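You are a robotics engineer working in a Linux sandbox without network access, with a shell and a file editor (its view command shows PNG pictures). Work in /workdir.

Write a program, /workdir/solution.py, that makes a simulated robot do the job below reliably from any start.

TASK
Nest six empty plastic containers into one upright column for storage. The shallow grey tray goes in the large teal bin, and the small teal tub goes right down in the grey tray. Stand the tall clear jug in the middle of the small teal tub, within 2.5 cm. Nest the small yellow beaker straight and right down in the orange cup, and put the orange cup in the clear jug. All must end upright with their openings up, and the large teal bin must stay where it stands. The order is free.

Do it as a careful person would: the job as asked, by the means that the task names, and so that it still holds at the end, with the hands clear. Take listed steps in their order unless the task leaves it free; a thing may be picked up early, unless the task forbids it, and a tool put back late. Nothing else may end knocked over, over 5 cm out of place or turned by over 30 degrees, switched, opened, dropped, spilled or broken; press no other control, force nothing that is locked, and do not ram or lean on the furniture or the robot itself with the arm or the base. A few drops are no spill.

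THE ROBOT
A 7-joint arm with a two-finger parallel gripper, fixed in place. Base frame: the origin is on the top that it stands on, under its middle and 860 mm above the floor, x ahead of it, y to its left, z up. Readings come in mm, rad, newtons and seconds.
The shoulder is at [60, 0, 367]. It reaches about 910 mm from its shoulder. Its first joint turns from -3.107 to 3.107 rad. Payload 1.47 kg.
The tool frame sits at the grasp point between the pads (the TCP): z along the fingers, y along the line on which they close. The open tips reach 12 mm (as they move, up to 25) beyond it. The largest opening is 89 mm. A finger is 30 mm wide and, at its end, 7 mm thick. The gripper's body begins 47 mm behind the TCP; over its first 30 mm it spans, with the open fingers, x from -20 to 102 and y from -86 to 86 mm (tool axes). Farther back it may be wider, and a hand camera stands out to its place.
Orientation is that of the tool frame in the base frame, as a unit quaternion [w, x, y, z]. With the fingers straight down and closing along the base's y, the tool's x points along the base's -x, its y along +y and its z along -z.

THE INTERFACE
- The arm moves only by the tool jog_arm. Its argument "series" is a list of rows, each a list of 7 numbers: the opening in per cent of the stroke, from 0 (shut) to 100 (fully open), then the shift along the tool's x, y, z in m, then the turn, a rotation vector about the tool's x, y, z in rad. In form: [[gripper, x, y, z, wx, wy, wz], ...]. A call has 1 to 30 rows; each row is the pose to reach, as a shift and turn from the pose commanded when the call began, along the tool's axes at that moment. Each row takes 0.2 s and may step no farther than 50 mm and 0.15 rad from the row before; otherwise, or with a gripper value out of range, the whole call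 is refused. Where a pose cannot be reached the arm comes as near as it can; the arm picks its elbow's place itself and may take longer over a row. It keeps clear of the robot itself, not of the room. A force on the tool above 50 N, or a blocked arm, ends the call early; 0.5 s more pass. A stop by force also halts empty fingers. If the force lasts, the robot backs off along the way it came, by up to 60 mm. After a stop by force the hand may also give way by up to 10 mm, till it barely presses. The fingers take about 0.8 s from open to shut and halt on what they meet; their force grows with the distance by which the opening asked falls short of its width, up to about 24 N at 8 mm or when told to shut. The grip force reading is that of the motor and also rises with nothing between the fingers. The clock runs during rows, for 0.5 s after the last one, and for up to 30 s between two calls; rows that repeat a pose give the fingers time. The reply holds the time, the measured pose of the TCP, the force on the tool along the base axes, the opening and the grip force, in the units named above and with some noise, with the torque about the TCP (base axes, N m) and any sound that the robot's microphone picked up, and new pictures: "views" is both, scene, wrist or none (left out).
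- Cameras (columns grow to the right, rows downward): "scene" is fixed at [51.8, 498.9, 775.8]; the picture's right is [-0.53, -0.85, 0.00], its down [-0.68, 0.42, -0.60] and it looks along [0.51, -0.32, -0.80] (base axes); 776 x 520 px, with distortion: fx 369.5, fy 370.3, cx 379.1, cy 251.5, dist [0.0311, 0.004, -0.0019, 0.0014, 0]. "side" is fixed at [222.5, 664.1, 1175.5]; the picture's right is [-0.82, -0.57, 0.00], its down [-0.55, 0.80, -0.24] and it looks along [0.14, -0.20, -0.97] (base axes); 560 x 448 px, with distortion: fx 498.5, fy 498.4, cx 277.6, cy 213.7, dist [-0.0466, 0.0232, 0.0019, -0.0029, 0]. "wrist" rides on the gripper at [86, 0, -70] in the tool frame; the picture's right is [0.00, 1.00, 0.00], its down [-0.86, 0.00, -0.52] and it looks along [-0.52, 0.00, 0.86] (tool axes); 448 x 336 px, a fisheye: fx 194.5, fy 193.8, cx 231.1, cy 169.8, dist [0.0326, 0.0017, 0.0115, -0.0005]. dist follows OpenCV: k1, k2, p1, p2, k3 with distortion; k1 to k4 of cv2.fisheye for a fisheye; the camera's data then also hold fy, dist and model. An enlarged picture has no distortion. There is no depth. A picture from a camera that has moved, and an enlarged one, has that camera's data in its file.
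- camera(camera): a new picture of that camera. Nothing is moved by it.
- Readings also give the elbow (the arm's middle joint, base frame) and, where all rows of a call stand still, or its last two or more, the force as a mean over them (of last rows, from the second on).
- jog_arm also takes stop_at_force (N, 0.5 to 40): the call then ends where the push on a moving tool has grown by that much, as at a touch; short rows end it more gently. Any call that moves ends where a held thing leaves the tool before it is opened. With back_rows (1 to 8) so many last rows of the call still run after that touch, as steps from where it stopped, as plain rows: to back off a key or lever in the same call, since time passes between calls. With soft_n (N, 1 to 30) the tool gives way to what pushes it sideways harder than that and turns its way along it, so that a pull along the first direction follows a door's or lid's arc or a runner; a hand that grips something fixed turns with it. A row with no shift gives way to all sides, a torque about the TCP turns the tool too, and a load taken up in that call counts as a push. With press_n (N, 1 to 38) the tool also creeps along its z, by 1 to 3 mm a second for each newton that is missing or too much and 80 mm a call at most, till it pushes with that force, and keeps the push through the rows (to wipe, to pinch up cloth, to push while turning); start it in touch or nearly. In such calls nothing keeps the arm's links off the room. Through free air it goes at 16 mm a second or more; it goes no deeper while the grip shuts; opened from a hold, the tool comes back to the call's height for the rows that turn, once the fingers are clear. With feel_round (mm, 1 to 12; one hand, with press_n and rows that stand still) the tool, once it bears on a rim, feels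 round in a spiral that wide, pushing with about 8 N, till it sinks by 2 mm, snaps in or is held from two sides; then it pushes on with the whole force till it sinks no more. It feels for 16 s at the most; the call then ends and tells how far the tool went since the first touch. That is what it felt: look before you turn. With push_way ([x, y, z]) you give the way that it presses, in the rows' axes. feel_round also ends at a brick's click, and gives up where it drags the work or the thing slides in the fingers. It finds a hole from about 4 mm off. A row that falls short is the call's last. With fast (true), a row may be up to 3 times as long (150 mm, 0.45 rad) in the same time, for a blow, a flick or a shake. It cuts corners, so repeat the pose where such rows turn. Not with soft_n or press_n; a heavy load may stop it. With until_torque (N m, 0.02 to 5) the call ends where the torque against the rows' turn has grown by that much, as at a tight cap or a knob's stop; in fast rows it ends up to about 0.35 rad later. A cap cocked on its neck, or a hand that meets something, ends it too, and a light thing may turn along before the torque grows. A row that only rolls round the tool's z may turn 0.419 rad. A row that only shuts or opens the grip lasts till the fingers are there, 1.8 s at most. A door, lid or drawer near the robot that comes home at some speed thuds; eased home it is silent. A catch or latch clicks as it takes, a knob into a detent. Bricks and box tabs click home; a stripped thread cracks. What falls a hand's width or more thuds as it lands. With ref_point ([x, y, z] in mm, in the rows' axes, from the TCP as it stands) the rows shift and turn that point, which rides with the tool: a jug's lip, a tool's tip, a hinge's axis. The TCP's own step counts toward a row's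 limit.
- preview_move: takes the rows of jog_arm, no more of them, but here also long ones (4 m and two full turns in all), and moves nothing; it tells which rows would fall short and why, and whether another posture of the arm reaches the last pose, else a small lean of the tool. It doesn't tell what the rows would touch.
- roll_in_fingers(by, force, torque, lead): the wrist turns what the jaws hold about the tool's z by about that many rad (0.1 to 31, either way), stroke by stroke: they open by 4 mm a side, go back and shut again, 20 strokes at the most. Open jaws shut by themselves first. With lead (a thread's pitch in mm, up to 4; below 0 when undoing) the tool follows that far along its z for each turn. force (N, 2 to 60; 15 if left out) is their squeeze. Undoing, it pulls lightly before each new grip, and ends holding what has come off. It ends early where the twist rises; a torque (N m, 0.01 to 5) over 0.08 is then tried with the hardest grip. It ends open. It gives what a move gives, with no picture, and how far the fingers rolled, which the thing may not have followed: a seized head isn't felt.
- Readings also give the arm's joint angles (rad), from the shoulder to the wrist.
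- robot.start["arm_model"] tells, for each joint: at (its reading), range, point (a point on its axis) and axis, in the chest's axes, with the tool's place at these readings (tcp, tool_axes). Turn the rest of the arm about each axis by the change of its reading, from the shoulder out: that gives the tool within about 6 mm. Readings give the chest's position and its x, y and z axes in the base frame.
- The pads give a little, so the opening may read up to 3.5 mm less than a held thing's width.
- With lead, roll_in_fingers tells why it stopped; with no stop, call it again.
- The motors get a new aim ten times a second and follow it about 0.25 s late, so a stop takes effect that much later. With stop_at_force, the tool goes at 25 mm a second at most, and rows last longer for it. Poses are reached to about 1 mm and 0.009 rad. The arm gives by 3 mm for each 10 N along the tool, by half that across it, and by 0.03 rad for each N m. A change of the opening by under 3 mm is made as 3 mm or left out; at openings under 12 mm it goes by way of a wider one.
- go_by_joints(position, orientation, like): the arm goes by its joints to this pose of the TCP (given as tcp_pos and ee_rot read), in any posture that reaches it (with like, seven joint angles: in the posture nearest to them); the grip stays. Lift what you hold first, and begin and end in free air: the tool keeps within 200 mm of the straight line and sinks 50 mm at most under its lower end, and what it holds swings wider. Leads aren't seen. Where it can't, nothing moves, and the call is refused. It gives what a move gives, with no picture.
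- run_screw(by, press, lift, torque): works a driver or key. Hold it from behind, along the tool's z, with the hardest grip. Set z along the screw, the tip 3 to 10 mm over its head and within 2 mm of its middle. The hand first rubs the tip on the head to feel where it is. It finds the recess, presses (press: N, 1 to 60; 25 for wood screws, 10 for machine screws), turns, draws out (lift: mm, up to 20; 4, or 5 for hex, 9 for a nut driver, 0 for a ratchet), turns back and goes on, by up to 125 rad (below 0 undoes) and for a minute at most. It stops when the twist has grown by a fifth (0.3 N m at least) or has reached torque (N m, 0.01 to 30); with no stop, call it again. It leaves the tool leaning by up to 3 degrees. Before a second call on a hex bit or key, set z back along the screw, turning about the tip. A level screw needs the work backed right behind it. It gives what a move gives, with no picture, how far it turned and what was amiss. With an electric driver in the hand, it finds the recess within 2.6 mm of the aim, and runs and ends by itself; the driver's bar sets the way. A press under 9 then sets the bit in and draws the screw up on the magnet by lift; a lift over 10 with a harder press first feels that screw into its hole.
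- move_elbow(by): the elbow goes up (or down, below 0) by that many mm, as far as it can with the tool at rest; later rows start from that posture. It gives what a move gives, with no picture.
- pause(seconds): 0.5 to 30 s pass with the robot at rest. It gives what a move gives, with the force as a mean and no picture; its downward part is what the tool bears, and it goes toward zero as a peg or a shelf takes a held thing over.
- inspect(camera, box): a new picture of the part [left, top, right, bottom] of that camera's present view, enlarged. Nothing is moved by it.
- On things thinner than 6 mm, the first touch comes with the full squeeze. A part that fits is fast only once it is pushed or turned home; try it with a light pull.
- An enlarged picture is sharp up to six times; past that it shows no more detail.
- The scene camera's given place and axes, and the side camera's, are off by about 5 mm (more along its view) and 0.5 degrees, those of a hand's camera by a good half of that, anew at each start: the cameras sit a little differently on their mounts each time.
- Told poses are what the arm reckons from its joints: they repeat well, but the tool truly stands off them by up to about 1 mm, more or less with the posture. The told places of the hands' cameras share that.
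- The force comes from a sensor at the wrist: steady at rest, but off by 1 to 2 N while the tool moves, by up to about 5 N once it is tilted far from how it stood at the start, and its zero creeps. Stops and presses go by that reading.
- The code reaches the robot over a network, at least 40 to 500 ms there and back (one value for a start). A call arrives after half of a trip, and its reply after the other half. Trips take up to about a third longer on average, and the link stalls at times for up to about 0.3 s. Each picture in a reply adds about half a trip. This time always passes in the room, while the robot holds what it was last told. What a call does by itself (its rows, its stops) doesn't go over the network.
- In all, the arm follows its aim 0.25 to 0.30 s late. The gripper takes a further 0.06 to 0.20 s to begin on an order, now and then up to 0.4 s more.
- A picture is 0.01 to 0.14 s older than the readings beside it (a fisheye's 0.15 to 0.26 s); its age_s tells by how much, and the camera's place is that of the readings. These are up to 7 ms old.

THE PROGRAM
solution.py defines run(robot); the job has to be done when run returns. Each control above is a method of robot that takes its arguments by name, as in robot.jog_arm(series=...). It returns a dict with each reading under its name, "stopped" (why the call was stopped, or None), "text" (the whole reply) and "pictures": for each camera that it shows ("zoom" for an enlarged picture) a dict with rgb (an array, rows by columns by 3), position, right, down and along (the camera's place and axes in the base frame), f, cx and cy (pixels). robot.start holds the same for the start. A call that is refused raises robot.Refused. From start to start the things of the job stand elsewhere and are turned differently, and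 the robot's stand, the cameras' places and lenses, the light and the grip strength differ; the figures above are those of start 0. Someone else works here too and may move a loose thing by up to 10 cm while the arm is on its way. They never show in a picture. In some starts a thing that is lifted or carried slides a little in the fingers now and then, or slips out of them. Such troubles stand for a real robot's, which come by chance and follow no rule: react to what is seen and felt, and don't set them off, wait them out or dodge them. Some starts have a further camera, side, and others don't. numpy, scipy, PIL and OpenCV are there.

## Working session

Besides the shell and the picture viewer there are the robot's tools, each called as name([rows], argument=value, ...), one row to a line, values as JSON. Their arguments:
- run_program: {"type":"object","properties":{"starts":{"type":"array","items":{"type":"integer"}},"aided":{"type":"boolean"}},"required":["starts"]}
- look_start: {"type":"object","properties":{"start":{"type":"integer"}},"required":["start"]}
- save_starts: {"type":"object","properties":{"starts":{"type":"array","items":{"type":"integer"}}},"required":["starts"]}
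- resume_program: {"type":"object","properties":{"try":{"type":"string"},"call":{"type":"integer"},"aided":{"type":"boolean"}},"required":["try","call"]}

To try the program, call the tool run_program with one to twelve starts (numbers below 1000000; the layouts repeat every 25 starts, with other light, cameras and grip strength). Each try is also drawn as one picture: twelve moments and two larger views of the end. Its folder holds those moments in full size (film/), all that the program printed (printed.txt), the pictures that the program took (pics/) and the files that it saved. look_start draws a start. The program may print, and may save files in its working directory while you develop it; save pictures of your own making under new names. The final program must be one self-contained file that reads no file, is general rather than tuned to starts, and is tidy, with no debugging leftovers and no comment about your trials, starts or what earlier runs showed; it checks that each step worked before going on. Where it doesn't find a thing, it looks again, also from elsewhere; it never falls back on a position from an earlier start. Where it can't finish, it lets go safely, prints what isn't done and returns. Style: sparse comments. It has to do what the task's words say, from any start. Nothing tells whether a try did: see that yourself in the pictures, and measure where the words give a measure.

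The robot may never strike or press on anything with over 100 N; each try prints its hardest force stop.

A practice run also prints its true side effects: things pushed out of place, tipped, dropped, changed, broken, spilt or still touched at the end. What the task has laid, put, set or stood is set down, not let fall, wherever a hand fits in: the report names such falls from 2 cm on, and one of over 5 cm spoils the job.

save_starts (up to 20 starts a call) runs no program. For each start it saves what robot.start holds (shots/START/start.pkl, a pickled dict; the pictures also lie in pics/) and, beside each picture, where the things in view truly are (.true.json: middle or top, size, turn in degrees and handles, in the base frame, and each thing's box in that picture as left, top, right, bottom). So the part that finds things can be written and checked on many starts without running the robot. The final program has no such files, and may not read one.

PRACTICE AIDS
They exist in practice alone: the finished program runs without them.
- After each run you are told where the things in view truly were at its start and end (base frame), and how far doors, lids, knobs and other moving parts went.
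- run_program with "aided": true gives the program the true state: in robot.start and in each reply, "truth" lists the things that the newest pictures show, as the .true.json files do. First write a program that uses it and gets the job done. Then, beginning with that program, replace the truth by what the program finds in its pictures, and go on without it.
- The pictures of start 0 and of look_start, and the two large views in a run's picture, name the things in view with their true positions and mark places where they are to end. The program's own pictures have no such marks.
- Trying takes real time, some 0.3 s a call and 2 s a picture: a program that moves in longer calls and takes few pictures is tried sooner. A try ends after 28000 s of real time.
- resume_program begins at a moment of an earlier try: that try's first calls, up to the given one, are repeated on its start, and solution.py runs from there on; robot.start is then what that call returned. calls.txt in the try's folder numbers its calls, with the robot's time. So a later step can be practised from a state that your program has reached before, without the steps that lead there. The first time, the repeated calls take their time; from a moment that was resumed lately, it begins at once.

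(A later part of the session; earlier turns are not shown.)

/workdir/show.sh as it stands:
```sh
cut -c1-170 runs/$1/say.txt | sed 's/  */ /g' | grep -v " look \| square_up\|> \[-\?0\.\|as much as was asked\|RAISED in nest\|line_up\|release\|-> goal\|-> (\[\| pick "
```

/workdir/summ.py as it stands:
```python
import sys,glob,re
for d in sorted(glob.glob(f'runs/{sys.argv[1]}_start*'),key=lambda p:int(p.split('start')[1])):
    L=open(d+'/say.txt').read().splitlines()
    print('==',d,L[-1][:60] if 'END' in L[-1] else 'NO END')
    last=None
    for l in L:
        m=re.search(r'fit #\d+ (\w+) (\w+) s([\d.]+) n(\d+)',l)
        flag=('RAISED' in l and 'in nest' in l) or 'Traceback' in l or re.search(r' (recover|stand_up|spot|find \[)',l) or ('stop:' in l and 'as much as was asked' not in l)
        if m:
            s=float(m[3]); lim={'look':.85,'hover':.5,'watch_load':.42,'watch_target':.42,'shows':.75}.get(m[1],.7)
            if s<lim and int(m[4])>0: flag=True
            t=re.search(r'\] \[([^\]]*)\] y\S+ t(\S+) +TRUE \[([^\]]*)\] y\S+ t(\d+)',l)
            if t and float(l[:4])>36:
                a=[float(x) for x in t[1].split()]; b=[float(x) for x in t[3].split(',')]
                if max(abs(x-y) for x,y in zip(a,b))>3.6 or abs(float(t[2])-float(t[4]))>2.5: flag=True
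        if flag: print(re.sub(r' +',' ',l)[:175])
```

```bash
cd /workdir; sh show.sh 022_start78 | cut -c1-200 | head -40; grep -n "stop\|RAISED" runs/022_start79/say.txt | cut -c1-200; python3 summ.py 022 | cut -c1-200
```

```text
 0 find
 9 -> [ 0. -0.4 0. 2.1 0. 1.4 -0. ]
 34 calibrate
 48 -> (array([-1.9, 2.3, -2.5]), array([0., 0., 0.]))
 48 nest beaker cup
 55 hover beaker
 59 fit #15 hover beaker s0.74 n175 [ 0.9 0.2 -0.2 -0. -0. -0. ] [267.8 -10.8 35. ] y0 t0.0 TRUE [268.0, -11.0, 35.0] y131 t0
 59 -> grip cost 1.0 roll -27 slant 8/8 wd 170 hold [ 3. 0. 81.]
 67 recover
 71 review
 96 find ['beaker']
 111 nest beaker cup
 117 hover beaker
 121 fit #29 hover beaker s0.91 n177 [ 0.6 0.4 -0.1 -0. -0. -0. ] [184.4 -13.8 35.5] y0 t0.0 TRUE [185.0, -14.0, 35.0] y128 t0
 121 -> grip cost 7.9 roll 6 slant 21/21 wd 153 hold [ 7. 0. 79.]
 129 -> (59.7, [-0.1, -0.1, 0.0])
 129 fit #30 watch_load beaker s0.80 n112 [ 0.9 -0.4 -1. 0. -0. 0.2] [185.3 -13.5 61.2] y-1 t0.1 TRUE [185.0, -14.0, 60.0] y128 t0
 129 fit #30 watch_load beaker s0.80 n112 [ 0.9 -0.4 -1. 0. -0. 0.2] [185.3 -13.5 61.2] y-1 t0.1 TRUE [185.0, -14.0, 60.0] y128 t0
 129 fit #30 watch_load beaker s0.40 n119 [-19. 0. 0.4 0.1 9.4 -0.1] [180.1 -13.7 66.8] y-0 t17.8 TRUE [185.0, -14.0, 60.0] y128 t0
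 134 fit #31 watch_load beaker s0.81 n111 [ 0.2 0.2 -0.7 -0.1 0.2 -0. ] [ 372.2 -117.4 129.6] y-15 t0.5 TRUE [371.0, -117.0, 129.0] y114 t0
 134 fit #31 watch_load beaker s0.81 n111 [ 0.2 0.2 -0.7 -0.1 0.2 -0. ] [ 372.2 -117.4 129.6] y-15 t0.5 TRUE [371.0, -117.0, 129.0] y114 t0
 134 fit #31 watch_load beaker s0.81 n111 [ 0.2 0.2 -0.7 -0.1 0.2 -0. ] [ 372.2 -117.4 129.6] y-15 t0.5 TRUE [371.0, -117.0, 129.0] y114 t0
 134 fit #31 watch_target cup s0.97 n127 [-0.4 0.2 0.1 -0. -0. 0. ] [ 371.2 -116.9 40. ] y0 t0.0 TRUE [372.0, -117.0, 40.0] y121 t0
 150 fit #32 shows beaker s0.95 n75 [-0.5 -0. -0.7 -0. -0. -0. ] [ 371.3 -117.2 37.4] y-15 t0.0 TRUE [372.0, -117.0, 39.0] y113 t0
 150 fit #32 shows beaker s0.95 n75 [-0.6 0. -1.2 -0. 0. -0. ] [ 371.3 -117.2 36.9] y-15 t0.0 TRUE [372.0, -117.0, 39.0] y113 t0
 150 fit #32 shows beaker s0.95 n75 [-0. 0. -0.2 -0. -0. 0. ] [ 371.3 -117.2 37.2] y-15 t0.0 TRUE [372.0, -117.0, 39.0] y113 t0
 150 nest cup jug
 156 fit #34 shows beaker s0.95 n75 [0. 0. 0. 0. 0. 0.] [ 371.2 -117.2 37.4] y-15 t0.0 TRUE [372.0, -117.0, 39.0] y113 t0
 156 fit #34 shows beaker s0.95 n75 [0. 0. 0. 0. 0. 0.] [ 371.2 -117.2 37.4] y-15 t0.0 TRUE [372.0, -117.0, 39.0] y113 t0
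 156 fit #34 shows beaker s0.95 n75 [0. 0. 0. 0. 0. 0.] [ 371.2 -117.2 37.4] y-15 t0.0 TRUE [372.0, -117.0, 39.0] y113 t0
 156 hover cup
 159 fit #35 hover cup s0.84 n157 [ 0.3 0.7 0.2 0. 0. -0. ] [ 371.5 -116.7 39.8] y-0 t0.0 TRUE [372.0, -117.0, 40.0] y121 t0
 159 -> grip cost 0.0 roll -4 slant 3/3 wd 254 hold [ 0. -29. 91.]
 172 -> (12.5, [-0.4, -0.2, -0.6])
 172 fit #36 watch_load cup s0.85 n117 [ 0.2 -0.3 -1.3 -0.4 0.1 0. ] [ 371.4 -116.8 65.5] y-30 t0.6 TRUE [371.0, -117.0, 65.0] y121 t0
 172 fit #36 watch_load cup s0.85 n117 [ 0.2 -0.3 -1.3 -0.4 0.1 0. ] [ 371.4 -116.8 65.5] y-30 t0.6 TRUE [371.0, -117.0, 65.0] y121 t0
 172 fit #36 watch_load cup s0.85 n117 [ 0.2 -0.3 -1.3 -0.4 0.1 0. ] [ 371.4 -116.8 65.5] y-30 t0.6 TRUE [371.0, -117.0, 65.0] y121 t0
 177 fit #37 watch_load cup s0.87 n118 [-0.4 0.3 0.2 -0.1 0.2 0. ] [428.3 26.6 209. ] y0 t12.2 TRUE [429.0, 27.0, 209.0] y152 t12
 177 fit #37 watch_load cup s0.87 n118 [-0.4 0.3 0.2 -0.1 0.2 0. ] [428.3 26.6 209. ] y0 t12.2 TRUE [429.0, 27.0, 209.0] y152 t12
 177 fit #37 watch_load cup s0.87 n118 [-0.4 0.3 0.2 -0.1 0.2 0. ] [428.3 26.6 209. ] y0 t12.2 TRUE [429.0, 27.0, 209.0] y152 t12
32:  81    stop: stopped in row 7: the force on the tool changed by as much as was asked; the commanded pos [428.2, 266.0, 101.7] [0.2, 0.3, 0.1] 58.5 
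73: 155   RAISED in hover Trouble('the tray is not below the fingers')
74: 155   RAISED in nest Trouble('the tray is not below the fingers')
115: 239    stop: stopped in row 8: the force on the tool changed by as much as was asked; the commanded pos [321.3, 591.3, 45.3] [0.3, 0.0, -1.8] 2.9 
131: 273    stop: stopped in row 6: the held thing left the tool; the commanded pose is now the measured one [474.4, 483.4, 164.3] [0.4, 0.1, -0.7] 0.0 
132: 275   RAISED in line_up Trouble('the load slipped out of the fingers')
133: 275   RAISED in nest Trouble('the load slipped out of the fingers')
168: 336    stop: stopped in row 8: the force on the tool changed by as much as was asked; the commanded pos [341.9, 586.8, 78.1] [0.0, -0.3, -1.4] 2.9 
== runs/022_start14  253 END cpu 19 [] {'bin': '[7.008e+02 2.014e+02 3.000e-01] 
 38 fit #11 look cup s0.98 n174 [-1.3 1.2 -0.4 -0. 0. -0. ] [ 411.9 -120.9 45.7] y-0 t0.0 TRUE [412.0, -122.0, 40.0] y-177 t0
 45 fit #12 look cup s0.98 n174 [ 0.6 -2.7 -0.1 0. 0. -0. ] [ 412.5 -123.6 45.5] y0 t0.0 TRUE [412.0, -122.0, 40.0] y-177 t0
 128 fit #25 shows cup s0.97 n134 [ 1.3 -14.9 -3.6 0. 0. 0. ] [415.3 72.7 40.2] y-165 t0.0 TRUE [415.0, 72.0, 44.0] y-145 t0
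 128 fit #25 shows cup s0.97 n136 [-0. 0.1 -1.3 0. 0. 0. ] [415.3 72.6 40.3] y-165 t0.0 TRUE [415.0, 72.0, 44.0] y-145 t0
 128 fit #25 shows beaker s0.95 n75 [-0.2 -0.2 -0.2 0. 0. -0. ] [415.2 72.8 37.4] y180 t0.0 TRUE [415.0, 72.0, 43.0] y169 t0
 128 fit #25 shows beaker s0.95 n75 [-0.2 -0.2 -0.7 0. 0. 0. ] [415.2 72.8 37. ] y180 t0.0 TRUE [415.0, 72.0, 43.0] y169 t0
 128 fit #25 shows beaker s0.95 n75 [-0. -0. -0.4 0. 0. -0. ] [415.2 72.8 37. ] y180 t0.0 TRUE [415.0, 72.0, 43.0] y169 t0
 141 fit #28 hover bin s0.36 n109 [ 0.5 0.1 -0. 0. -0. 0.3] [701.3 201.5 30.3] y-0 t0.0 TRUE [700.0, 200.0, 30.0] y180 t0
 220 fit #39 shows cup s0.97 n136 [-0. 0. -0. 0. 0. -0.] [415.8 72.4 40.4] y-165 t0.0 TRUE [415.0, 72.0, 44.0] y-145 t0
 220 fit #39 shows cup s0.97 n136 [-0. 0. -0. 0. 0. -0.] [415.8 72.4 40.4] y-165 t0.0 TRUE [415.0, 72.0, 44.0] y-145 t0
 220 fit #39 shows cup s0.97 n136 [-0. -0. 0. 0. 0. -0.] [415.8 72.4 40.4] y-165 t0.0 TRUE [415.0, 72.0, 44.0] y-145 t0
 220 fit #39 shows beaker s0.95 n75 [-0. 0. 0. -0. 0. 0.] [415.8 72.6 37.1] y180 t0.0 TRUE [415.0, 72.0, 43.0] y169 t0
 220 fit #39 shows beaker s0.95 n75 [-0. 0. 0.1 0. -0. -0. ] [415.8 72.6 37.2] y180 t0.0 TRUE [415.0, 72.0, 43.0] y169 t0
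 220 fit #39 shows beaker s0.95 n75 [ 0. -0. -0. 0. -0. -0.] [415.7 72.6 37.1] y180 t0.0 TRUE [415.0, 72.0, 43.0] y169 t0
 253 fit #44 shows cup s0.52 n113 [ 3.6 24.4 -10.9 -0. -0. 0. ] [697.9 215.7 42.5] y45 t0.0 TRUE [696.0, 215.0, 56.0] y-133 t0
 253 fit #44 shows beaker s0.95 n75 [ 0.2 0.5 -0.2 -0. 0. 0. ] [696.4 216.1 49.2] y29 t0.0 TRUE [696.0, 215.0, 55.0] y-178 t0
 253 fit #44 shows beaker s0.95 n75 [ 0.2 0.6 -0.7 -0. 0. -0. ] [696.4 216.1 48.7] y29 t0.0 TRUE [696.0, 215.0, 55.0] y-178 t0
 253 fit #44 shows beaker s0.95 n75 [ 0. 0. -0.5 -0. 0. -0. ] [696.4 216.1 48.8] y29 t0.0 TRUE [696.0, 215.0, 55.0] y-178 t0
== runs/022_start57  236 END cpu 20 [] {'bin': '[ 636.3 -354.6    0.8] y135 t0.0
 30 fit #9 look beaker s0.76 n172 [-5. 0.4 3.7 0. -0. 0. ] [ 112. -179.6 38.7] y0 t0.0 TRUE [113.0, -180.0, 35.0] y175 t0
 42 fit #12 look cup s0.98 n174 [ 1.1 1.3 0.1 0. 0. -0. ] [ 156.1 -302.9 43.9] y0 t0.0 TRUE [156.0, -303.0, 40.0] y111 t0
 47 fit #14 look beaker s0.75 n171 [ 0.2 0.7 -0.2 0. -0. 0. ] [ 112.2 -179. 34.8] y0 t0.0 TRUE [113.0, -180.0, 35.0] y175 t0
 118 fit #25 shows beaker s0.95 n75 [ 0.7 -1.2 -0.7 0. -0. -0. ] [ 263.1 -215. 39.4] y-120 t0.0 TRUE [265.0, -216.0, 43.0] y-154 t0
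 118 fit #25 shows beaker s0.95 n75 [ 0.6 -1.3 -1.7 -0. 0. -0. ] [ 263. -214.9 38.4] y-120 t0.0 TRUE [265.0, -216.0, 43.0] y-154 t0
 118 fit #25 shows beaker s0.95 n75 [-0. -0.2 -0.9 -0. 0. -0. ] [ 263. -214.9 38.5] y-120 t0.0 TRUE [265.0, -216.0, 43.0] y-154 t0
 205 fit #39 shows beaker s0.95 n75 [ 0. 0. -0.1 -0. 0. -0. ] [ 263.5 -215.1 38.6] y-120 t0.0 TRUE [265.0, -216.0, 43.0] y-154 t0
 205 fit #39 shows beaker s0.95 n75 [ 0. -0. -0.2 -0. 0. -0. ] [ 263.4 -215.1 38.5] y-120 t0.0 TRUE [265.0, -216.0, 43.0] y-154 t0
 205 fit #39 shows beaker s0.95 n75 [-0. -0. -0.2 -0. 0. 0. ] [ 263.4 -215. 38.4] y-120 t0.0 TRUE [265.0, -216.0, 43.0] y-154 t0
 236 fit #44 shows beaker s0.95 n75 [ 0.3 1.3 -0.4 -0. 0. -0. ] [ 630.4 -363.7 50.4] y-165 t0.0 TRUE [631.0, -363.0, 55.0] y-141 t0
 236 fit #44 shows beaker s0.95 n75 [ 0.3 1.4 -0.9 -0. 0. 0. ] [ 630.4 -363.8 49.9] y-165 t0.0 TRUE [631.0, -363.0, 55.0] y-141 t0
 236 fit #44 shows beaker s0.95 n75 [ 0. 0. -0.5 0. 0. -0. ] [ 630.4 -363.8 49.9] y-165 t0.0 TRUE [631.0, -363.0, 55.0] y-141 t0
== runs/022_start61  253 END cpu 20 [] {'bin': '[ 6.341e+02 -3.523e+02  3.000e-0
 30 fit #9 look beaker s0.79 n170 [-8. 6. 2. 0. 0. -0.] [ 199. -135. 37.] y-0 t0.0 TRUE [202.0, -134.0, 35.0] y43 t0
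 44 fit #12 look cup s0.98 n174 [-0.3 4.6 0.2 0. -0. -0. ] [ 172.4 -316. 42. ] y0 t0.0 TRUE [173.0, -320.0, 40.0] y4 t0
 51 fit #14 look beaker s0.80 n171 [1.7 1.4 0.1 0. 0. 0. ] [ 200.7 -133.6 35.1] y0 t0.0 TRUE [202.0, -134.0, 35.0] y43 t0
 126 fit #24 shows beaker s0.95 n75 [ 0.3 -0.1 -0.2 -0. 0. 0. ] [ 401.4 -245.4 38.9] y75 t0.0 TRUE [403.0, -247.0, 43.0] y40 t0
 126 fit #24 shows beaker s0.95 n75 [ 0.3 -0. -0.7 -0. 0. -0. ] [ 401.3 -245.4 38.4] y75 t0.0 TRUE [403.0, -247.0, 43.0] y40 t0
 126 fit #24 shows beaker s0.95 n75 [-0. 0. -0.5 -0. 0. -0. ] [ 401.4 -245.4 38.4] y75 t0.0 TRUE [403.0, -247.0, 43.0] y40 t0
 153 fit #29 watch_load tray s0.35 n257 [10.2 0.5 2.4 0.2 -1.1 0. ] [ 625.9 -359.4 93.6] y-44 t0.6 TRUE [634.0, -353.0, 95.0] y-45 t1
 153 fit #29 watch_load tray s0.36 n257 [10.2 0.5 2.3 0.2 -1.2 0. ] [ 625.9 -359.4 93.6] y-44 t0.6 TRUE [634.0, -353.0, 95.0] y-45 t1
 220 fit #39 shows beaker s0.95 n75 [ 0. 0. 0. -0. -0. 0.] [ 401.9 -245.7 38.4] y75 t0.0 TRUE [403.0, -247.0, 43.0] y40 t0
 220 fit #39 shows beaker s0.95 n75 [ 0. 0. 0.1 -0. -0. 0. ] [ 401.9 -245.7 38.5] y75 t0.0 TRUE [403.0, -247.0, 43.0] y40 t0
 220 fit #39 shows beaker s0.95 n75 [0. 0. 0. 0. 0. 0.] [ 401.9 -245.7 38.4] y75 t0.0 TRUE [403.0, -247.0, 43.0] y40 t0
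 231 fit #41 watch_load jug s0.40 n154 [-0.3 0.4 1.4 -0.9 -0.8 -0. ] [ 400.6 -252. 99.2] y150 t1.2 TRUE [403.0, -251.0, 100.0] y-56 t0
 231 fit #41 watch_load jug s0.40 n154 [-0.3 0.4 1.4 -0.9 -0.8 -0. ] [ 400.6 -252. 99.2] y150 t1.2 TRUE [403.0, -251.0, 100.0] y-56 t0
 231 fit #41 watch_load jug s0.40 n154 [-0.3 0.4 1.4 -0.9 -0.8 -0. ] [ 400.6 -252. 99.2] y150 t1.2 TRUE [403.0, -251.0, 100.0] y-56 t0
 236 fit #42 watch_load jug s0.34 n154 [-0.8 0.6 0.6 -0.2 0.2 -0. ] [ 632.3 -351.3 157.5] y150 t0.4 TRUE [635.0, -350.0, 158.0] y-60 t1
 236 fit #42 watch_load jug s0.34 n154 [-0.8 0.6 0.6 -0.2 0.2 -0. ] [ 632.3 -351.3 157.5] y150 t0.4 TRUE [635.0, -350.0, 158.0] y-60 t1
 236 fit #42 watch_load jug s0.34 n154 [-0.8 0.6 0.6 -0.2 0.2 -0. ] [ 632.3 -351.3 157.5] y150 t0.4 TRUE [635.0, -350.0, 158.0] y-60 t1
 253 fit #44 shows beaker s0.95 n75 [-0.6 -0.3 -0.6 0. -0. -0. ] [ 635.5 -341.3 50.7] y-135 t0.0 TRUE [636.0, -343.0, 55.0] y38 t0
 253 fit #44 shows beaker s0.95 n75 [-0.6 -0.3 -1.6 0. -0. -0. ] [ 635.6 -341.3 49.7] y-135 t0.0 TRUE [636.0, -343.0, 55.0] y38 t0
 253 fit #44 shows beaker s0.95 n75 [-0. 0. -1. 0. -0. 0.] [ 635.6 -341.3 49.8] y-135 t0.0 TRUE [636.0, -343.0, 55.0] y38 t0
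== runs/022_start67  295 END cpu 22 [] {'bin': '[387.8 672.6   0.7] y45 t0.0', '
 108 fit #21 hover jug s0.39 n148 [-1.6 0.8 -0. 0. 0. -0. ] [288.3 375.6 75.3] y-0 t0.0 TRUE [290.0, 375.0, 75.0] y-135 t0
 147 fit #24 shows beaker s0.95 n75 [-0.1 -0.1 -1.1 0. -0. 0. ] [297.6 372.3 39.1] y120 t0.0 TRUE [298.0, 372.0, 43.0] y-161 t0
 147 fit #24 shows beaker s0.95 n75 [-0. -0. -0.8 0. -0. 0. ] [297.6 372.3 39. ] y120 t0.0 TRUE [298.0, 372.0, 43.0] y-161 t0
 256 fit #38 shows beaker s0.95 n75 [-0. 0. -0. 0. -0. -0.] [297.5 372.4 39. ] y120 t0.0 TRUE [298.0, 372.0, 43.0] y-161 t0
 256 fit #38 shows beaker s0.95 n75 [-0. 0. -0. -0. -0. -0.] [297.5 372.4 39. ] y120 t0.0 TRUE [298.0, 372.0, 43.0] y-161 t0
 256 fit #38 shows beaker s0.95 n75 [-0. 0. 0. -0. -0. -0.] [297.5 372.4 39. ] y120 t0.0 TRUE [298.0, 372.0, 43.0] y-161 t0
 275 fit #41 watch_load jug s0.33 n155 [ 0.1 -0.2 0.9 0.5 0.8 0. ] [368.5 642.2 157.9] y46 t1.1 TRUE [372.0, 642.0, 157.0] y-134 t2
 275 fit #41 watch_load jug s0.34 n156 [ 0. -0.2 1.1 0.5 1. 0. ] [368.6 642.4 157.7] y46 t1.2 TRUE [372.0, 642.0, 157.0] y-134 t2
 275 fit #41 watch_load jug s0.34 n156 [ 0. -0.2 1.1 0.5 1. 0. ] [368.6 642.4 157.7] y46 t1.2 TRUE [372.0, 642.0, 157.0] y-134 t2
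 295 fit #43 shows beaker s0.95 n75 [ 0.1 0.1 -0.2 -0. -0. -0. ] [380.6 638.4 51.3] y165 t0.0 TRUE [381.0, 638.0, 55.0] y-162 t0
 295 fit #43 shows beaker s0.95 n75 [ 0.1 0. -0.6 -0. -0. 0. ] [380.6 638.4 50.9] y165 t0.0 TRUE [381.0, 638.0, 55.0] y-162 t0
 295 fit #43 shows beaker s0.95 n75 [ 0. -0. -0.2 -0. -0. 0. ] [380.6 638.4 51. ] y165 t0.0 TRUE [381.0, 638.0, 55.0] y-162 t0
== runs/022_start70  299 END cpu 20 [] {'bin': '[7.510e+02 1.991e+02 3.000e-01] 
 40 fit #9 look beaker s0.97 n150 [-5.9 -5.9 3.7 0. -0. -0. ] [2.551e+02 1.000e-01 3.870e+01] y-0 t0.0 TRUE [251.0, 1.0, 35.0] y-73 t0
 43 fit #10 look cup s0.98 n174 [-0.2 -0.1 -0.4 0. 0. 0. ] [453.1 -53.4 44.5] y0 t0.0 TRUE [449.0, -51.0, 40.0] y-75 t0
 48 fit #11 look cup s0.94 n174 [-2.4 6.4 0.1 -0. 0. 0. ] [450.7 -47. 44.6] y0 t0.0 TRUE [449.0, -51.0, 40.0] y-75 t0
 55 fit #12 look cup s0.98 n174 [-3.9 -9.2 -0.1 0. 0. 0. ] [446.8 -56.2 44.5] y0 t0.0 TRUE [449.0, -51.0, 40.0] y-75 t0
 152 fit #25 shows beaker s0.95 n75 [ 0.6 -0.2 -0.2 0. 0. -0. ] [467.8 47.6 38.8] y-60 t0.0 TRUE [468.0, 48.0, 43.0] y-120 t0
 152 fit #25 shows beaker s0.95 n75 [ 0.6 -0.2 -0.5 0. 0. -0. ] [467.8 47.6 38.5] y-60 t0.0 TRUE [468.0, 48.0, 43.0] y-120 t0
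 152 fit #25 shows beaker s0.95 n75 [ 0. -0. -0.3 0. 0. -0. ] [467.8 47.6 38.5] y-60 t0.0 TRUE [468.0, 48.0, 43.0] y-120 t0
 176 fit #29 watch_load tray s0.36 n274 [ 5.9 -0.3 16.7 0.2 -9.6 -0.2] [905.6 -61.4 45.8] y121 t10.8 TRUE [896.0, -64.0, 60.0] y122 t9
 256 fit #39 shows beaker s0.95 n75 [-0. -0. -0. 0. 0. 0.] [467.9 47.8 38.3] y-60 t0.0 TRUE [468.0, 48.0, 43.0] y-120 t0
 256 fit #39 shows beaker s0.95 n75 [-0. -0. -0. 0. 0. 0.] [467.9 47.8 38.3] y-60 t0.0 TRUE [468.0, 48.0, 43.0] y-120 t0
 256 fit #39 shows beaker s0.95 n75 [0. 0. 0. 0. 0. 0.] [467.9 47.8 38.4] y-60 t0.0 TRUE [468.0, 48.0, 43.0] y-120 t0
 269 fit #41 watch_load jug s0.48 n159 [-1.3 -0.1 -1.7 0.9 -1.9 0.1] [466.4 61.3 102.7] y0 t2.3 TRUE [470.0, 60.0, 101.0] y-180 t1
 299 fit #45 shows beaker s0.95 n75 [-0. 0. -0.1 -0. 0. 0. ] [733.9 182.8 50.9] y-75 t0.0 TRUE [734.0, 184.0, 55.0] y-135 t0
 299 fit #45 shows beaker s0.95 n75 [-0. 0. -0.3 -0. -0. -0. ] [733.9 182.8 50.7] y-75 t0.0 TRUE [734.0, 184.0, 55.0] y-135 t0
 299 fit #45 shows beaker s0.95 n75 [ 0. 0. -0.1 -0. -0. -0. ] [733.9 182.8 50.8] y-75 t0.0 TRUE [734.0, 184.0, 55.0] y-135 t0
== runs/022_start75  255 END cpu 23 [] {'bin': '[3.875e+02 6.716e+02 3.000e-01] 
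 122 fit #24 shows beaker s0.95 n75 [ 0. -0.1 -0.3 0. 0. 0. ] [321.1 334.2 39.2] y45 t0.0 TRUE [321.0, 335.0, 43.0] y-92 t0
 122 fit #24 shows beaker s0.95 n75 [ 0. -0.1 -0.9 0. -0. -0. ] [321.1 334.2 38.6] y45 t0.0 TRUE [321.0, 335.0, 43.0] y-92 t0
 122 fit #24 shows beaker s0.95 n75 [ 0. -0. -0.6 0. -0. 0. ] [321.1 334.2 38.6] y45 t0.0 TRUE [321.0, 335.0, 43.0] y-92 t0
 222 fit #38 shows beaker s0.95 n75 [-0. 0. 0.1 0. -0. -0. ] [320.8 334.4 38.4] y45 t0.0 TRUE [321.0, 335.0, 43.0] y-92 t0
< truncated lines 136-165 >
..., 35.0] y131 t0
 55 fit #14 look beaker s0.81 n167 [ 0.4 2.1 0.2 -0. 0. 0. ] [266.9 -11. 35.2] y0 t0.0 TRUE [268.0, -11.0, 35.0] y131 t0
 67 RAISED in nest Trouble('the fingers did not shut on the beaker')
 67 recover
 96 fit #21 look beaker s0.04 n172 [-21.9 -1.6 3. -0. 0. -0. ] [245.9 -12.3 38. ] y0 t0.0 TRUE [185.0, -14.0, 35.0] y128 t0
 96 fit #21 look beaker s0.04 n152 [-0. 0. 0. -0. -0. 0.] [267.8 -10.8 27.2] y0 t87.0 TRUE [185.0, -14.0, 35.0] y128 t0
 96 fit #21 look beaker s0.04 n152 [0. 0. 0. 0. 0. 0.] [267.8 -10.8 27.2] y45 t87.0 TRUE [185.0, -14.0, 35.0] y128 t0
 96 fit #21 look beaker s0.04 n146 [0. 0. 0. 0. 0. 0.] [267.8 -10.8 27.2] y90 t87.0 TRUE [185.0, -14.0, 35.0] y128 t0
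 96 fit #21 look beaker s0.08 n152 [-30.8 -5. 0. -0. 0. 15. ] [237. -15.7 27.2] y164 t87.0 TRUE [185.0, -14.0, 35.0] y128 t0
 96 fit #21 look beaker s0.09 n152 [-31.1 -7.6 -0. 0. 0. 3.6] [236.7 -18.4 27.2] y-173 t87.0 TRUE [185.0, -14.0, 35.0] y128 t0
 96 fit #21 look beaker s0.09 n152 [-31. -6.8 -0. 0. 0. -19.7] [236.8 -17.6 27.2] y-173 t87.0 TRUE [185.0, -14.0, 35.0] y128 t0
 96 fit #21 look beaker s0.04 n146 [0. 0. 0. 0. 0. 0.] [267.8 -10.8 27.2] y-90 t87.0 TRUE [185.0, -14.0, 35.0] y128 t0
 96 fit #21 look beaker s0.04 n152 [0. 0. 0. 0. 0. 0.] [267.8 -10.8 27.2] y-45 t87.0 TRUE [185.0, -14.0, 35.0] y128 t0
 96 find ['beaker']
 129 fit #30 watch_load beaker s0.40 n119 [-19. 0. 0.4 0.1 9.4 -0.1] [180.1 -13.7 66.8] y-0 t17.8 TRUE [185.0, -14.0, 60.0] y128 t0
 196 fit #38 shows beaker s0.95 n75 [ 0.3 -0.5 -0.3 0. -0. -0. ] [425.3 12.5 38.7] y-15 t0.0 TRUE [426.0, 13.0, 43.0] y140 t0
 196 fit #38 shows beaker s0.95 n75 [ 0.2 -0.5 -0.9 0. 0. -0. ] [425.2 12.5 38.1] y-15 t0.0 TRUE [426.0, 13.0, 43.0] y140 t0
 196 fit #38 shows beaker s0.95 n75 [-0. -0. -0.4 -0. 0. -0. ] [425.2 12.4 38.3] y-15 t0.0 TRUE [426.0, 13.0, 43.0] y140 t0
 307 fit #53 shows beaker s0.95 n75 [ 0. -0.1 0.1 -0. 0. -0. ] [425.5 12.8 38.1] y-15 t0.0 TRUE [426.0, 13.0, 43.0] y140 t0
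 307 fit #53 shows beaker s0.95 n75 [ 0.1 -0.1 0.4 0. 0. -0. ] [425.5 12.8 38.4] y-15 t0.0 TRUE [426.0, 13.0, 43.0] y140 t0
 307 fit #53 shows beaker s0.95 n75 [ 0. -0. 0.2 0. 0. 0. ] [425.5 12.8 38.3] y-15 t0.0 TRUE [426.0, 13.0, 43.0] y140 t0
 347 fit #59 shows beaker s0.95 n75 [ 0.1 0.2 -0.1 0. 0. 0. ] [769.1 183.8 50.1] y-57 t0.0 TRUE [769.0, 185.0, 55.0] y101 t0
 347 fit #59 shows beaker s0.95 n75 [ 0.1 0.2 -0.2 -0. 0. -0. ] [769.1 183.8 49.9] y-57 t0.0 TRUE [769.0, 185.0, 55.0] y101 t0
 347 fit #59 shows beaker s0.95 n75 [ 0. -0. -0.3 0. 0. -0. ] [769.1 183.8 49.8] y-57 t0.0 TRUE [769.0, 185.0, 55.0] y101 t0
== runs/022_start79  392 END cpu 35 [] {'bin': '[ 4.179e+02  6.582e+02 -1.000e-0
 50 fit #12 look cup s0.98 n174 [ 4.5 -4.3 -0.2 -0. 0. -0. ] [430.9 263.4 43. ] y0 t0.0 TRUE [428.0, 267.0, 40.0] y-131 t0
 138 fit #24 shows beaker s0.95 n75 [ 0. -0.3 -0.4 0. 0. -0. ] [328.3 337.5 39. ] y60 t0.0 TRUE [327.0, 339.0, 43.0] y71 t0
 138 fit #24 shows beaker s0.95 n75 [ 0. -0.3 -1.2 0. -0. -0. ] [328.3 337.5 38.2] y60 t0.0 TRUE [327.0, 339.0, 43.0] y71 t0
 138 fit #24 shows beaker s0.95 n75 [-0. -0. -0.6 0. 0. 0. ] [328.4 337.5 38.4] y60 t0.0 TRUE [327.0, 339.0, 43.0] y71 t0
 155 fit #27 hover tray s0.06 n362 [ 3.7 11.8 -0.9 -0. 0. 0.3] [669.3 573.8 19.5] y59 t0.0 TRUE [693.0, 616.0, 20.0] y-121 t0
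 155 RAISED in nest Trouble('the tray is not below the fingers')
 155 recover
 177 fit #30 look tray s0.02 n396 [ 5.4 11.5 0.2 0. -0. 0.1] [670.4 575.1 20.5] y59 t0.0 TRUE [693.0, 616.0, 20.0] y-121 t0
 177 fit #30 look tray s0.02 n396 [ 5.3 11.6 0. -0.2 -0.6 0.1] [670.4 575. 20.4] y59 t0.3 TRUE [693.0, 616.0, 20.0] y-121 t0
 177 find ['tray']
 197 fit #36 shows beaker s0.95 n75 [ 0. 0. 0. 0. -0. 0.] [328. 337.7 38.4] y60 t0.0 TRUE [327.0, 339.0, 43.0] y71 t0
 197 fit #36 shows beaker s0.95 n75 [0. 0. 0. 0. 0. 0.] [328. 337.7 38.4] y60 t0.0 TRUE [327.0, 339.0, 43.0] y71 t0
 197 fit #36 shows beaker s0.95 n75 [ 0. -0. -0. 0. -0. -0.] [328. 337.7 38.3] y60 t0.0 TRUE [327.0, 339.0, 43.0] y71 t0
 230 fit #41 watch_load tray s0.84 n207 [ 0. -0.3 3.5 0.5 4. 1. ] [403.5 642.4 89.6] y43 t2.0 TRUE [401.0, 646.0, 90.0] y-137 t2
 230 fit #41 watch_load tray s0.84 n207 [ 0. -0.3 3.5 0.5 4. 1. ] [403.5 642.4 89.5] y43 t2.0 TRUE [401.0, 646.0, 90.0] y-137 t2
 230 fit #41 watch_load tray s0.84 n207 [ 0. -0.3 3.5 0.5 4. 1. ] [403.5 642.4 89.6] y43 t2.0 TRUE [401.0, 646.0, 90.0] y-137 t2
 230 fit #41 watch_target bin s0.68 n157 [-2.6 -2.9 0. -0. -0. -1.1] [418.2 654.3 29.9] y43 t0.0 TRUE [416.0, 658.0, 30.0] y44 t0
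 233 fit #42 watch_target bin s0.58 n162 [-2.9 -3.4 -0. -0. -0. -2.1] [418.3 653.7 29.9] y43 t0.0 TRUE [416.0, 658.0, 30.0] y44 t0
 273 stop: stopped in row 6: the held thing left the tool; the commanded pose is now the measured one [474.4, 483.4, 164.3] [0.4, 0.1, -0.7] 0.0 
 275 RAISED in nest Trouble('the load slipped out of the fingers')
 275 recover
 300 fit #52 shows beaker s0.95 n75 [-0. -0. -0. 0. -0. 0.] [328. 338. 38.3] y60 t0.0 TRUE [327.0, 339.0, 43.0] y71 t0
 300 fit #52 shows beaker s0.95 n75 [-0. -0. -0. 0. -0. 0.] [328. 338. 38.3] y60 t0.0 TRUE [327.0, 339.0, 43.0] y71 t0
 300 fit #52 shows beaker s0.95 n75 [-0. -0. -0. 0. -0. 0.] [328. 338. 38.3] y60 t0.0 TRUE [327.0, 339.0, 43.0] y71 t0
 355 fit #60 shows beaker s0.95 n75 [ 0. -0. -0. 0. 0. 0.] [328.2 337.7 38.2] y60 t0.0 TRUE [327.0, 339.0, 43.0] y71 t0
 355 fit #60 shows beaker s0.95 n75 [ 0. -0. -0.1 0. 0. 0. ] [328.2 337.7 38.1] y60 t0.0 TRUE [327.0, 339.0, 43.0] y71 t0
 355 fit #60 shows beaker s0.95 n75 [ 0. -0. -0. 0. -0. -0.] [328.2 337.7 38.1] y60 t0.0 TRUE [327.0, 339.0, 43.0] y71 t0
 373 fit #63 watch_load jug s0.54 n155 [-2.2 0.6 1.4 0.8 0.4 0. ] [404. 641.8 155.2] y-62 t1.0 TRUE [399.0, 643.0, 159.0] y155 t2
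 373 fit #63 watch_load jug s0.53 n155 [-2.2 0.6 1.5 0.9 0.4 0. ] [404. 641.8 155.1] y-62 t1.0 TRUE [399.0, 643.0, 159.0] y155 t2
 373 fit #63 watch_load jug s0.54 n155 [-2.2 0.6 1.4 0.8 0.3 0. ] [404.1 641.8 155.2] y-62 t1.0 TRUE [399.0, 643.0, 159.0] y155 t2
 392 fit #65 shows beaker s0.95 n75 [ 0.2 0.5 -0.1 -0. 0. -0. ] [409.7 648. 50.4] y-2 t0.0 TRUE [408.0, 649.0, 55.0] y123 t0
 392 fit #65 shows beaker s0.95 n75 [ 0.2 0.5 -0.4 0. -0. 0. ] [409.7 648. 50.1] y-2 t0.0 TRUE [408.0, 649.0, 55.0] y123 t0
 392 fit #65 shows beaker s0.95 n75 [ 0. -0. -0.2 0. -0. 0. ] [409.7 648. 50.1] y-2 t0.0 TRUE [408.0, 649.0, 55.0] y123 t0
== runs/022_start80  301 END cpu 37 [] {'bin': '[ 4.649e+02  6.976e+02 -2.000e-0
 15 fit #4 look bin s0.77 n396 [ 0.2 5.5 -2.4 -0. 0. -6.2] [464. 696.8 27.6] y46 t0.0 TRUE [465.0, 697.0, 30.0] y46 t0
 15 fit #4 look bin s0.79 n396 [ 0.3 5.5 -2.3 -0.1 0.3 -6.2] [464.1 696.9 27.7] y46 t0.1 TRUE [465.0, 697.0, 30.0] y46 t0
 26 fit #8 look cup s0.80 n174 [-3.6 -3.2 -2. -0. 0. 0. ] [386.4 260.8 38. ] y0 t0.0 TRUE [389.0, 262.0, 40.0] y-135 t0
 29 fit #9 look beaker s0.84 n150 [-8. -4. -2.1 -0. 0. 0. ] [283. 188. 32.9] y0 t0.0 TRUE [286.0, 190.0, 35.0] y-24 t0
 31 fit #10 look cup s0.80 n174 [ 0. -0.2 0. -0. 0. -0. ] [386.4 260.6 38. ] y-0 t0.0 TRUE [389.0, 262.0, 40.0] y-135 t0
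 35 fit #11 look cup s0.83 n174 [ 2.8 -1. 0. -0. -0. -0. ] [389.2 259.6 38.1] y-0 t0.0 TRUE [389.0, 262.0, 40.0] y-135 t0
 41 fit #12 look cup s0.77 n174 [-1.5 4.1 -0.2 -0. -0. 0. ] [387.7 263.7 37.8] y0 t0.0 TRUE [389.0, 262.0, 40.0] y-135 t0
 45 fit #13 look cup s0.82 n174 [ 0.9 -2.3 -0.1 -0. 0. 0. ] [388.6 261.4 39.9] y0 t0.0 TRUE [389.0, 262.0, 40.0] y-135 t0
 47 fit #14 look beaker s0.84 n150 [ 2.2 0.8 -0.2 -0. 0. -0. ] [285.2 188.9 34.8] y-0 t0.0 TRUE [286.0, 190.0, 35.0] y-24 t0
 76 fit #18 look cup s0.81 n174 [-0.2 -0.8 -1.4 -0. 0. -0. ] [387.4 260.3 38.5] y0 t0.0 TRUE [387.0, 261.0, 40.0] y-135 t0
 76 fit #18 shows beaker s0.95 n75 [ 0. -0. -0.7 -0. -0. 0. ] [387.8 260.2 35.4] y45 t0.0 TRUE [388.0, 261.0, 39.0] y-38 t0
 81 fit #20 look cup s0.79 n174 [-0.7 0.1 0.7 -0. 0. -0. ] [386.7 260.5 39.2] y-0 t0.0 TRUE [387.0, 261.0, 40.0] y-135 t0
 117 fit #24 shows cup s0.86 n123 [ 2.2 -13.1 -4.5 0. -0. 0. ] [227.3 318.7 39. ] y-120 t0.0 TRUE [228.0, 320.0, 44.0] y-119 t0
 117 fit #24 shows cup s0.88 n148 [-0. 0.1 -1.5 0. -0. -0. ] [227.5 318.7 39.7] y-120 t0.0 TRUE [228.0, 320.0, 44.0] y-119 t0
 117 fit #24 shows beaker s0.77 n75 [-0.2 0.1 -0.1 0. -0. -0. ] [227.2 318.7 36.5] y-75 t0.0 TRUE [228.0, 320.0, 43.0] y-22 t0
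 117 fit #24 shows beaker s0.77 n75 [-0.3 0.1 -0.4 -0. -0. -0. ] [227.2 318.7 36.3] y-75 t0.0 TRUE [228.0, 320.0, 43.0] y-22 t0
 117 fit #24 shows beaker s0.77 n75 [-0. 0. -0.3 -0. -0. -0. ] [227.2 318.7 36.2] y-75 t0.0 TRUE [228.0, 320.0, 43.0] y-22 t0
 121 fit #25 look bin s0.74 n396 [ 1.7 -0.1 0.2 -0. 0. 0.1] [465.3 698. 30.2] y46 t0.0 TRUE [465.0, 697.0, 30.0] y46 t0
 121 fit #25 look bin s0.74 n396 [ 1.6 -0.1 0.3 -0.2 -0.3 0.1] [465.3 698. 30.3] y46 t0.1 TRUE [465.0, 697.0, 30.0] y46 t0
 134 fit #27 hover tray s0.03 n325 [-0.3 -9.4 -0.4 0. 0. 1.2] [642.4 588.2 20.2] y46 t0.0 TRUE [729.0, 613.0, 20.0] y-136 t0
 134 RAISED in nest Trouble('the tray is not below the fingers')
 134 recover
 147 fit #28 look bin s0.72 n396 [-0.3 0. -0.7 -0. 0. 0. ] [465. 697.8 29.6] y46 t0.0 TRUE [465.0, 697.0, 30.0] y46 t0
 147 fit #28 look bin s0.72 n396 [-0.3 0.1 -0.6 -0.4 0.1 0. ] [465. 697.8 29.7] y46 t0.2 TRUE [465.0, 697.0, 30.0] y46 t0
 153 fit #30 look tray s0.02 n370 [-4.9 15.7 -1.4 -0. 0. -1.4] [621.3 602.6 19.2] y45 t0.0 TRUE [729.0, 613.0, 20.0] y-136 t0
 153 fit #30 look tray s0.02 n372 [ 1.7 16.3 16.8 14.1 -6.5 7.6] [624.6 610.1 37.5] y49 t7.3 TRUE [729.0, 613.0, 20.0] y-136 t0
 153 find ['tray']
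 170 fit #36 shows cup s0.88 n148 [-0. -0. -0. 0. -0. -0.] [227.8 319.3 40.1] y-120 t0.0 TRUE [228.0, 320.0, 44.0] y-119 t0
 170 fit #36 shows cup s0.88 n148 [-0. -0. -0.1 0. -0. -0. ] [227.8 319.3 40. ] y-120 t0.0 TRUE [228.0, 320.0, 44.0] y-119 t0
 170 fit #36 shows cup s0.88 n148 [-0. -0. -0. 0. -0. 0.] [227.8 319.3 40.1] y-120 t0.0 TRUE [228.0, 320.0, 44.0] y-119 t0
 170 fit #36 shows beaker s0.77 n75 [ 0.1 0. 0.1 -0. -0. 0. ] [227.5 319.3 36.7] y-75 t0.0 TRUE [228.0, 320.0, 43.0] y-22 t0
 170 fit #36 shows beaker s0.79 n75 [ 0.1 0. 0.2 -0. -0. -0. ] [227.5 319.3 36.8] y-75 t0.0 TRUE [228.0, 320.0, 43.0] y-22 t0
 170 fit #36 shows beaker s0.79 n75 [-0. -0. 0.2 0. -0. -0. ] [227.5 319.3 36.9] y-75 t0.0 TRUE [228.0, 320.0, 43.0] y-22 t0
 174 fit #37 look bin s0.76 n396 [-0.2 0.1 0.1 -0. 0. 0. ] [464.8 697.7 29.7] y46 t0.0 TRUE [465.0, 697.0, 30.0] y46 t0
 174 fit #37 look bin s0.77 n396 [-0.2 0.2 0.2 -0.6 0.2 0. ] [464.9 697.7 29.8] y46 t0.2 TRUE [465.0, 697.0, 30.0] y46 t0
 194 fit #40 watch_load tray s0.44 n217 [-1.2 1. 8.7 -0.9 1.2 -1.6] [722.7 610.8 88.3] y46 t35.5 TRUE [720.0, 605.0, 96.0] y-135 t35
 200 fit #41 watch_load tray s0.37 n191 [-0.3 -0.7 -1.7 0.3 1.2 0.6] [445.4 676.8 95.8] y46 t0.6 TRUE [447.0, 676.0, 97.0] y-135 t1
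 200 fit #41 watch_load tray s0.41 n191 [-0.3 -0.8 -1.7 0.3 1.2 0.6] [445.4 676.8 95.8] y46 t0.6 TRUE [447.0, 676.0, 97.0] y-135 t1
 200 fit #41 watch_load tray s0.29 n194 [-0.4 -0.7 -0.8 0.3 6. 0.5] [444.8 677.5 95.6] y46 t2.9 TRUE [447.0, 676.0, 97.0] y-135 t1
 219 fit #43 look tray s0.82 n396 [-0.4 -2.1 2.1 -0. 0. -0.2] [456.5 677.3 25.9] y46 t0.0 TRUE [457.0, 677.0, 24.0] y-134 t0
 219 fit #43 look tray s0.80 n396 [ 0.1 -1.9 2.3 -1.4 1.8 -0.4] [456.7 677.4 26. ] y46 t1.1 TRUE [457.0, 677.0, 24.0] y-134 t0
 221 fit #44 look tray s0.79 n396 [-0.3 -0.4 0.4 -0. 0. -0.1] [456.6 676.8 26.2] y46 t0.0 TRUE [457.0, 677.0, 24.0] y-134 t0
 221 fit #44 look tray s0.81 n396 [ 0.1 -0. 0.5 -1.6 1.5 -0.2] [456.6 677. 26.3] y46 t1.1 TRUE [457.0, 677.0, 24.0] y-134 t0
 241 fit #47 watch_load tub s0.41 n271 [-0. 0.5 0.8 0.4 -0.9 -1. ] [505.6 418.2 53.7] y108 t0.5 TRUE [506.0, 418.0, 54.0] y107 t0
 241 fit #47 watch_load tub s0.41 n271 [-0. 0.5 0.8 0.4 -0.8 -1. ] [505.6 418.2 53.6] y108 t0.5 TRUE [506.0, 418.0, 54.0] y107 t0
 267 fit #51 shows cup s0.88 n148 [ 0.1 0. -0. 0. -0. -0. ] [227.6 319.1 39.9] y-120 t0.0 TRUE [228.0, 320.0, 44.0] y-119 t0
 267 fit #51 shows cup s0.88 n148 [ 0. 0. -0. 0. -0. 0.] [227.6 319.1 39.9] y-120 t0.0 TRUE [228.0, 320.0, 44.0] y-119 t0
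 267 fit #51 shows cup s0.88 n148 [ 0. 0. 0. 0. -0. -0.] [227.6 319.1 39.9] y-120 t0.0 TRUE [228.0, 320.0, 44.0] y-119 t0
 267 fit #51 shows beaker s0.79 n75 [-0.1 -0. -0. 0. -0. -0. ] [227.3 319.1 36.6] y-75 t0.0 TRUE [228.0, 320.0, 43.0] y-22 t0
 267 fit #51 shows beaker s0.79 n75 [-0. -0. 0. -0. -0. -0.] [227.3 319.1 36.6] y-75 t0.0 TRUE [228.0, 320.0, 43.0] y-22 t0
 267 fit #51 shows beaker s0.79 n75 [ 0. 0. 0. -0. -0. -0.] [227.3 319.1 36.6] y-75 t0.0 TRUE [228.0, 320.0, 43.0] y-22 t0
 301 fit #56 shows cup s0.83 n148 [ 8.8 13.5 -0.2 0. 0. 0. ] [443.1 682.1 52.4] y151 t0.0 TRUE [443.0, 682.0, 56.0] y-108 t0
 301 fit #56 shows cup s0.84 n147 [ 8.8 13.5 -0.2 0. 0. -0. ] [443.1 682.2 52.3] y151 t0.0 TRUE [443.0, 682.0, 56.0] y-108 t0
 301 fit #56 shows cup s0.83 n148 [ 0. -0. -0.1 0. 0. -0. ] [443.1 682.1 52.3] y151 t0.0 TRUE [443.0, 682.0, 56.0] y-108 t0
 301 fit #56 shows beaker s0.73 n75 [ 0.4 -0. -0.2 0. 0. -0. ] [442.7 682.3 48.9] y-164 t0.0 TRUE [443.0, 682.0, 55.0] y-11 t0
 301 fit #56 shows beaker s0.73 n75 [ 0.4 -0. -0.4 0. -0. -0. ] [442.7 682.3 48.7] y-164 t0.0 TRUE [443.0, 682.0, 55.0] y-11 t0
 301 fit #56 shows beaker s0.73 n75 [ 0. -0. -0.3 0. -0. -0. ] [442.7 682.3 48.6] y-164 t0.0 TRUE [443.0, 682.0, 55.0] y-11 t0
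== runs/022_start81  246 END cpu 21 [] {'bin': '[7.634e+02 1.956e+02 7.000e-01] 
 37 fit #11 look cup s0.98 n174 [-1.8 -4.9 -0.4 -0. 0. 0. ] [ 285.2 -100.7 39.1] y-0 t0.0 TRUE [289.0, -100.0, 40.0] y-178 t0
 119 fit #24 shows beaker s0.90 n75 [ 0.7 -0.2 -0.5 0. -0. 0. ] [374.8 21.9 38.3] y-30 t0.0 TRUE [376.0, 21.0, 43.0] y1 t0
 119 fit #24 shows beaker s0.90 n75 [ 0.7 -0.3 -1.3 0. -0. -0. ] [374.7 21.8 37.5] y-30 t0.0 TRUE [376.0, 21.0, 43.0] y1 t0
 119 fit #24 shows beaker s0.93 n75 [-0. -0.1 -0.6 0. 0. -0. ] [374.7 21.8 37.7] y-30 t0.0 TRUE [376.0, 21.0, 43.0] y1 t0
 214 fit #39 shows beaker s0.89 n75 [-0.1 -0.1 -0.2 0. -0. 0. ] [374.7 22. 37.6] y-30 t0.0 TRUE [376.0, 21.0, 43.0] y1 t0
 214 fit #39 shows beaker s0.90 n75 [-0.2 -0.1 -0.7 0. -0. -0. ] [374.6 22. 37.1] y-30 t0.0 TRUE [376.0, 21.0, 43.0] y1 t0
 214 fit #39 shows beaker s0.93 n75 [-0.1 -0.1 -0.7 0. -0. -0. ] [374.5 21.9 36.9] y-30 t0.0 TRUE [376.0, 21.0, 43.0] y1 t0
 225 fit #41 watch_load jug s0.36 n152 [-1.3 0.2 2.1 -0.9 0.2 0. ] [373.6 27.5 99.2] y-165 t0.7 TRUE [373.0, 29.0, 100.0] y98 t0
 225 fit #41 watch_load jug s0.36 n151 [-1.3 0.2 2.1 -0.9 0.2 0. ] [373.6 27.5 99.2] y-165 t0.7 TRUE [373.0, 29.0, 100.0] y98 t0
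 225 fit #41 watch_load jug s0.36 n151 [-1.3 0.2 2.1 -0.9 0.2 0. ] [373.6 27.5 99.2] y-165 t0.7 TRUE [373.0, 29.0, 100.0] y98 t0
 246 fit #44 shows beaker s0.95 n75 [-0.1 0.7 0.2 0. 0. -0. ] [720.9 197.6 49.4] y-174 t0.0 TRUE [721.0, 195.0, 55.0] y20 t0
 246 fit #44 shows beaker s0.95 n75 [-0.1 0.7 0.4 0. 0. -0. ] [720.9 197.6 49.6] y-174 t0.0 TRUE [721.0, 195.0, 55.0] y20 t0
 246 fit #44 shows beaker s0.95 n75 [-0. 0. 0.2 0. 0. 0. ] [720.9 197.6 49.6] y-174 t0.0 TRUE [721.0, 195.0, 55.0] y20 t0
```

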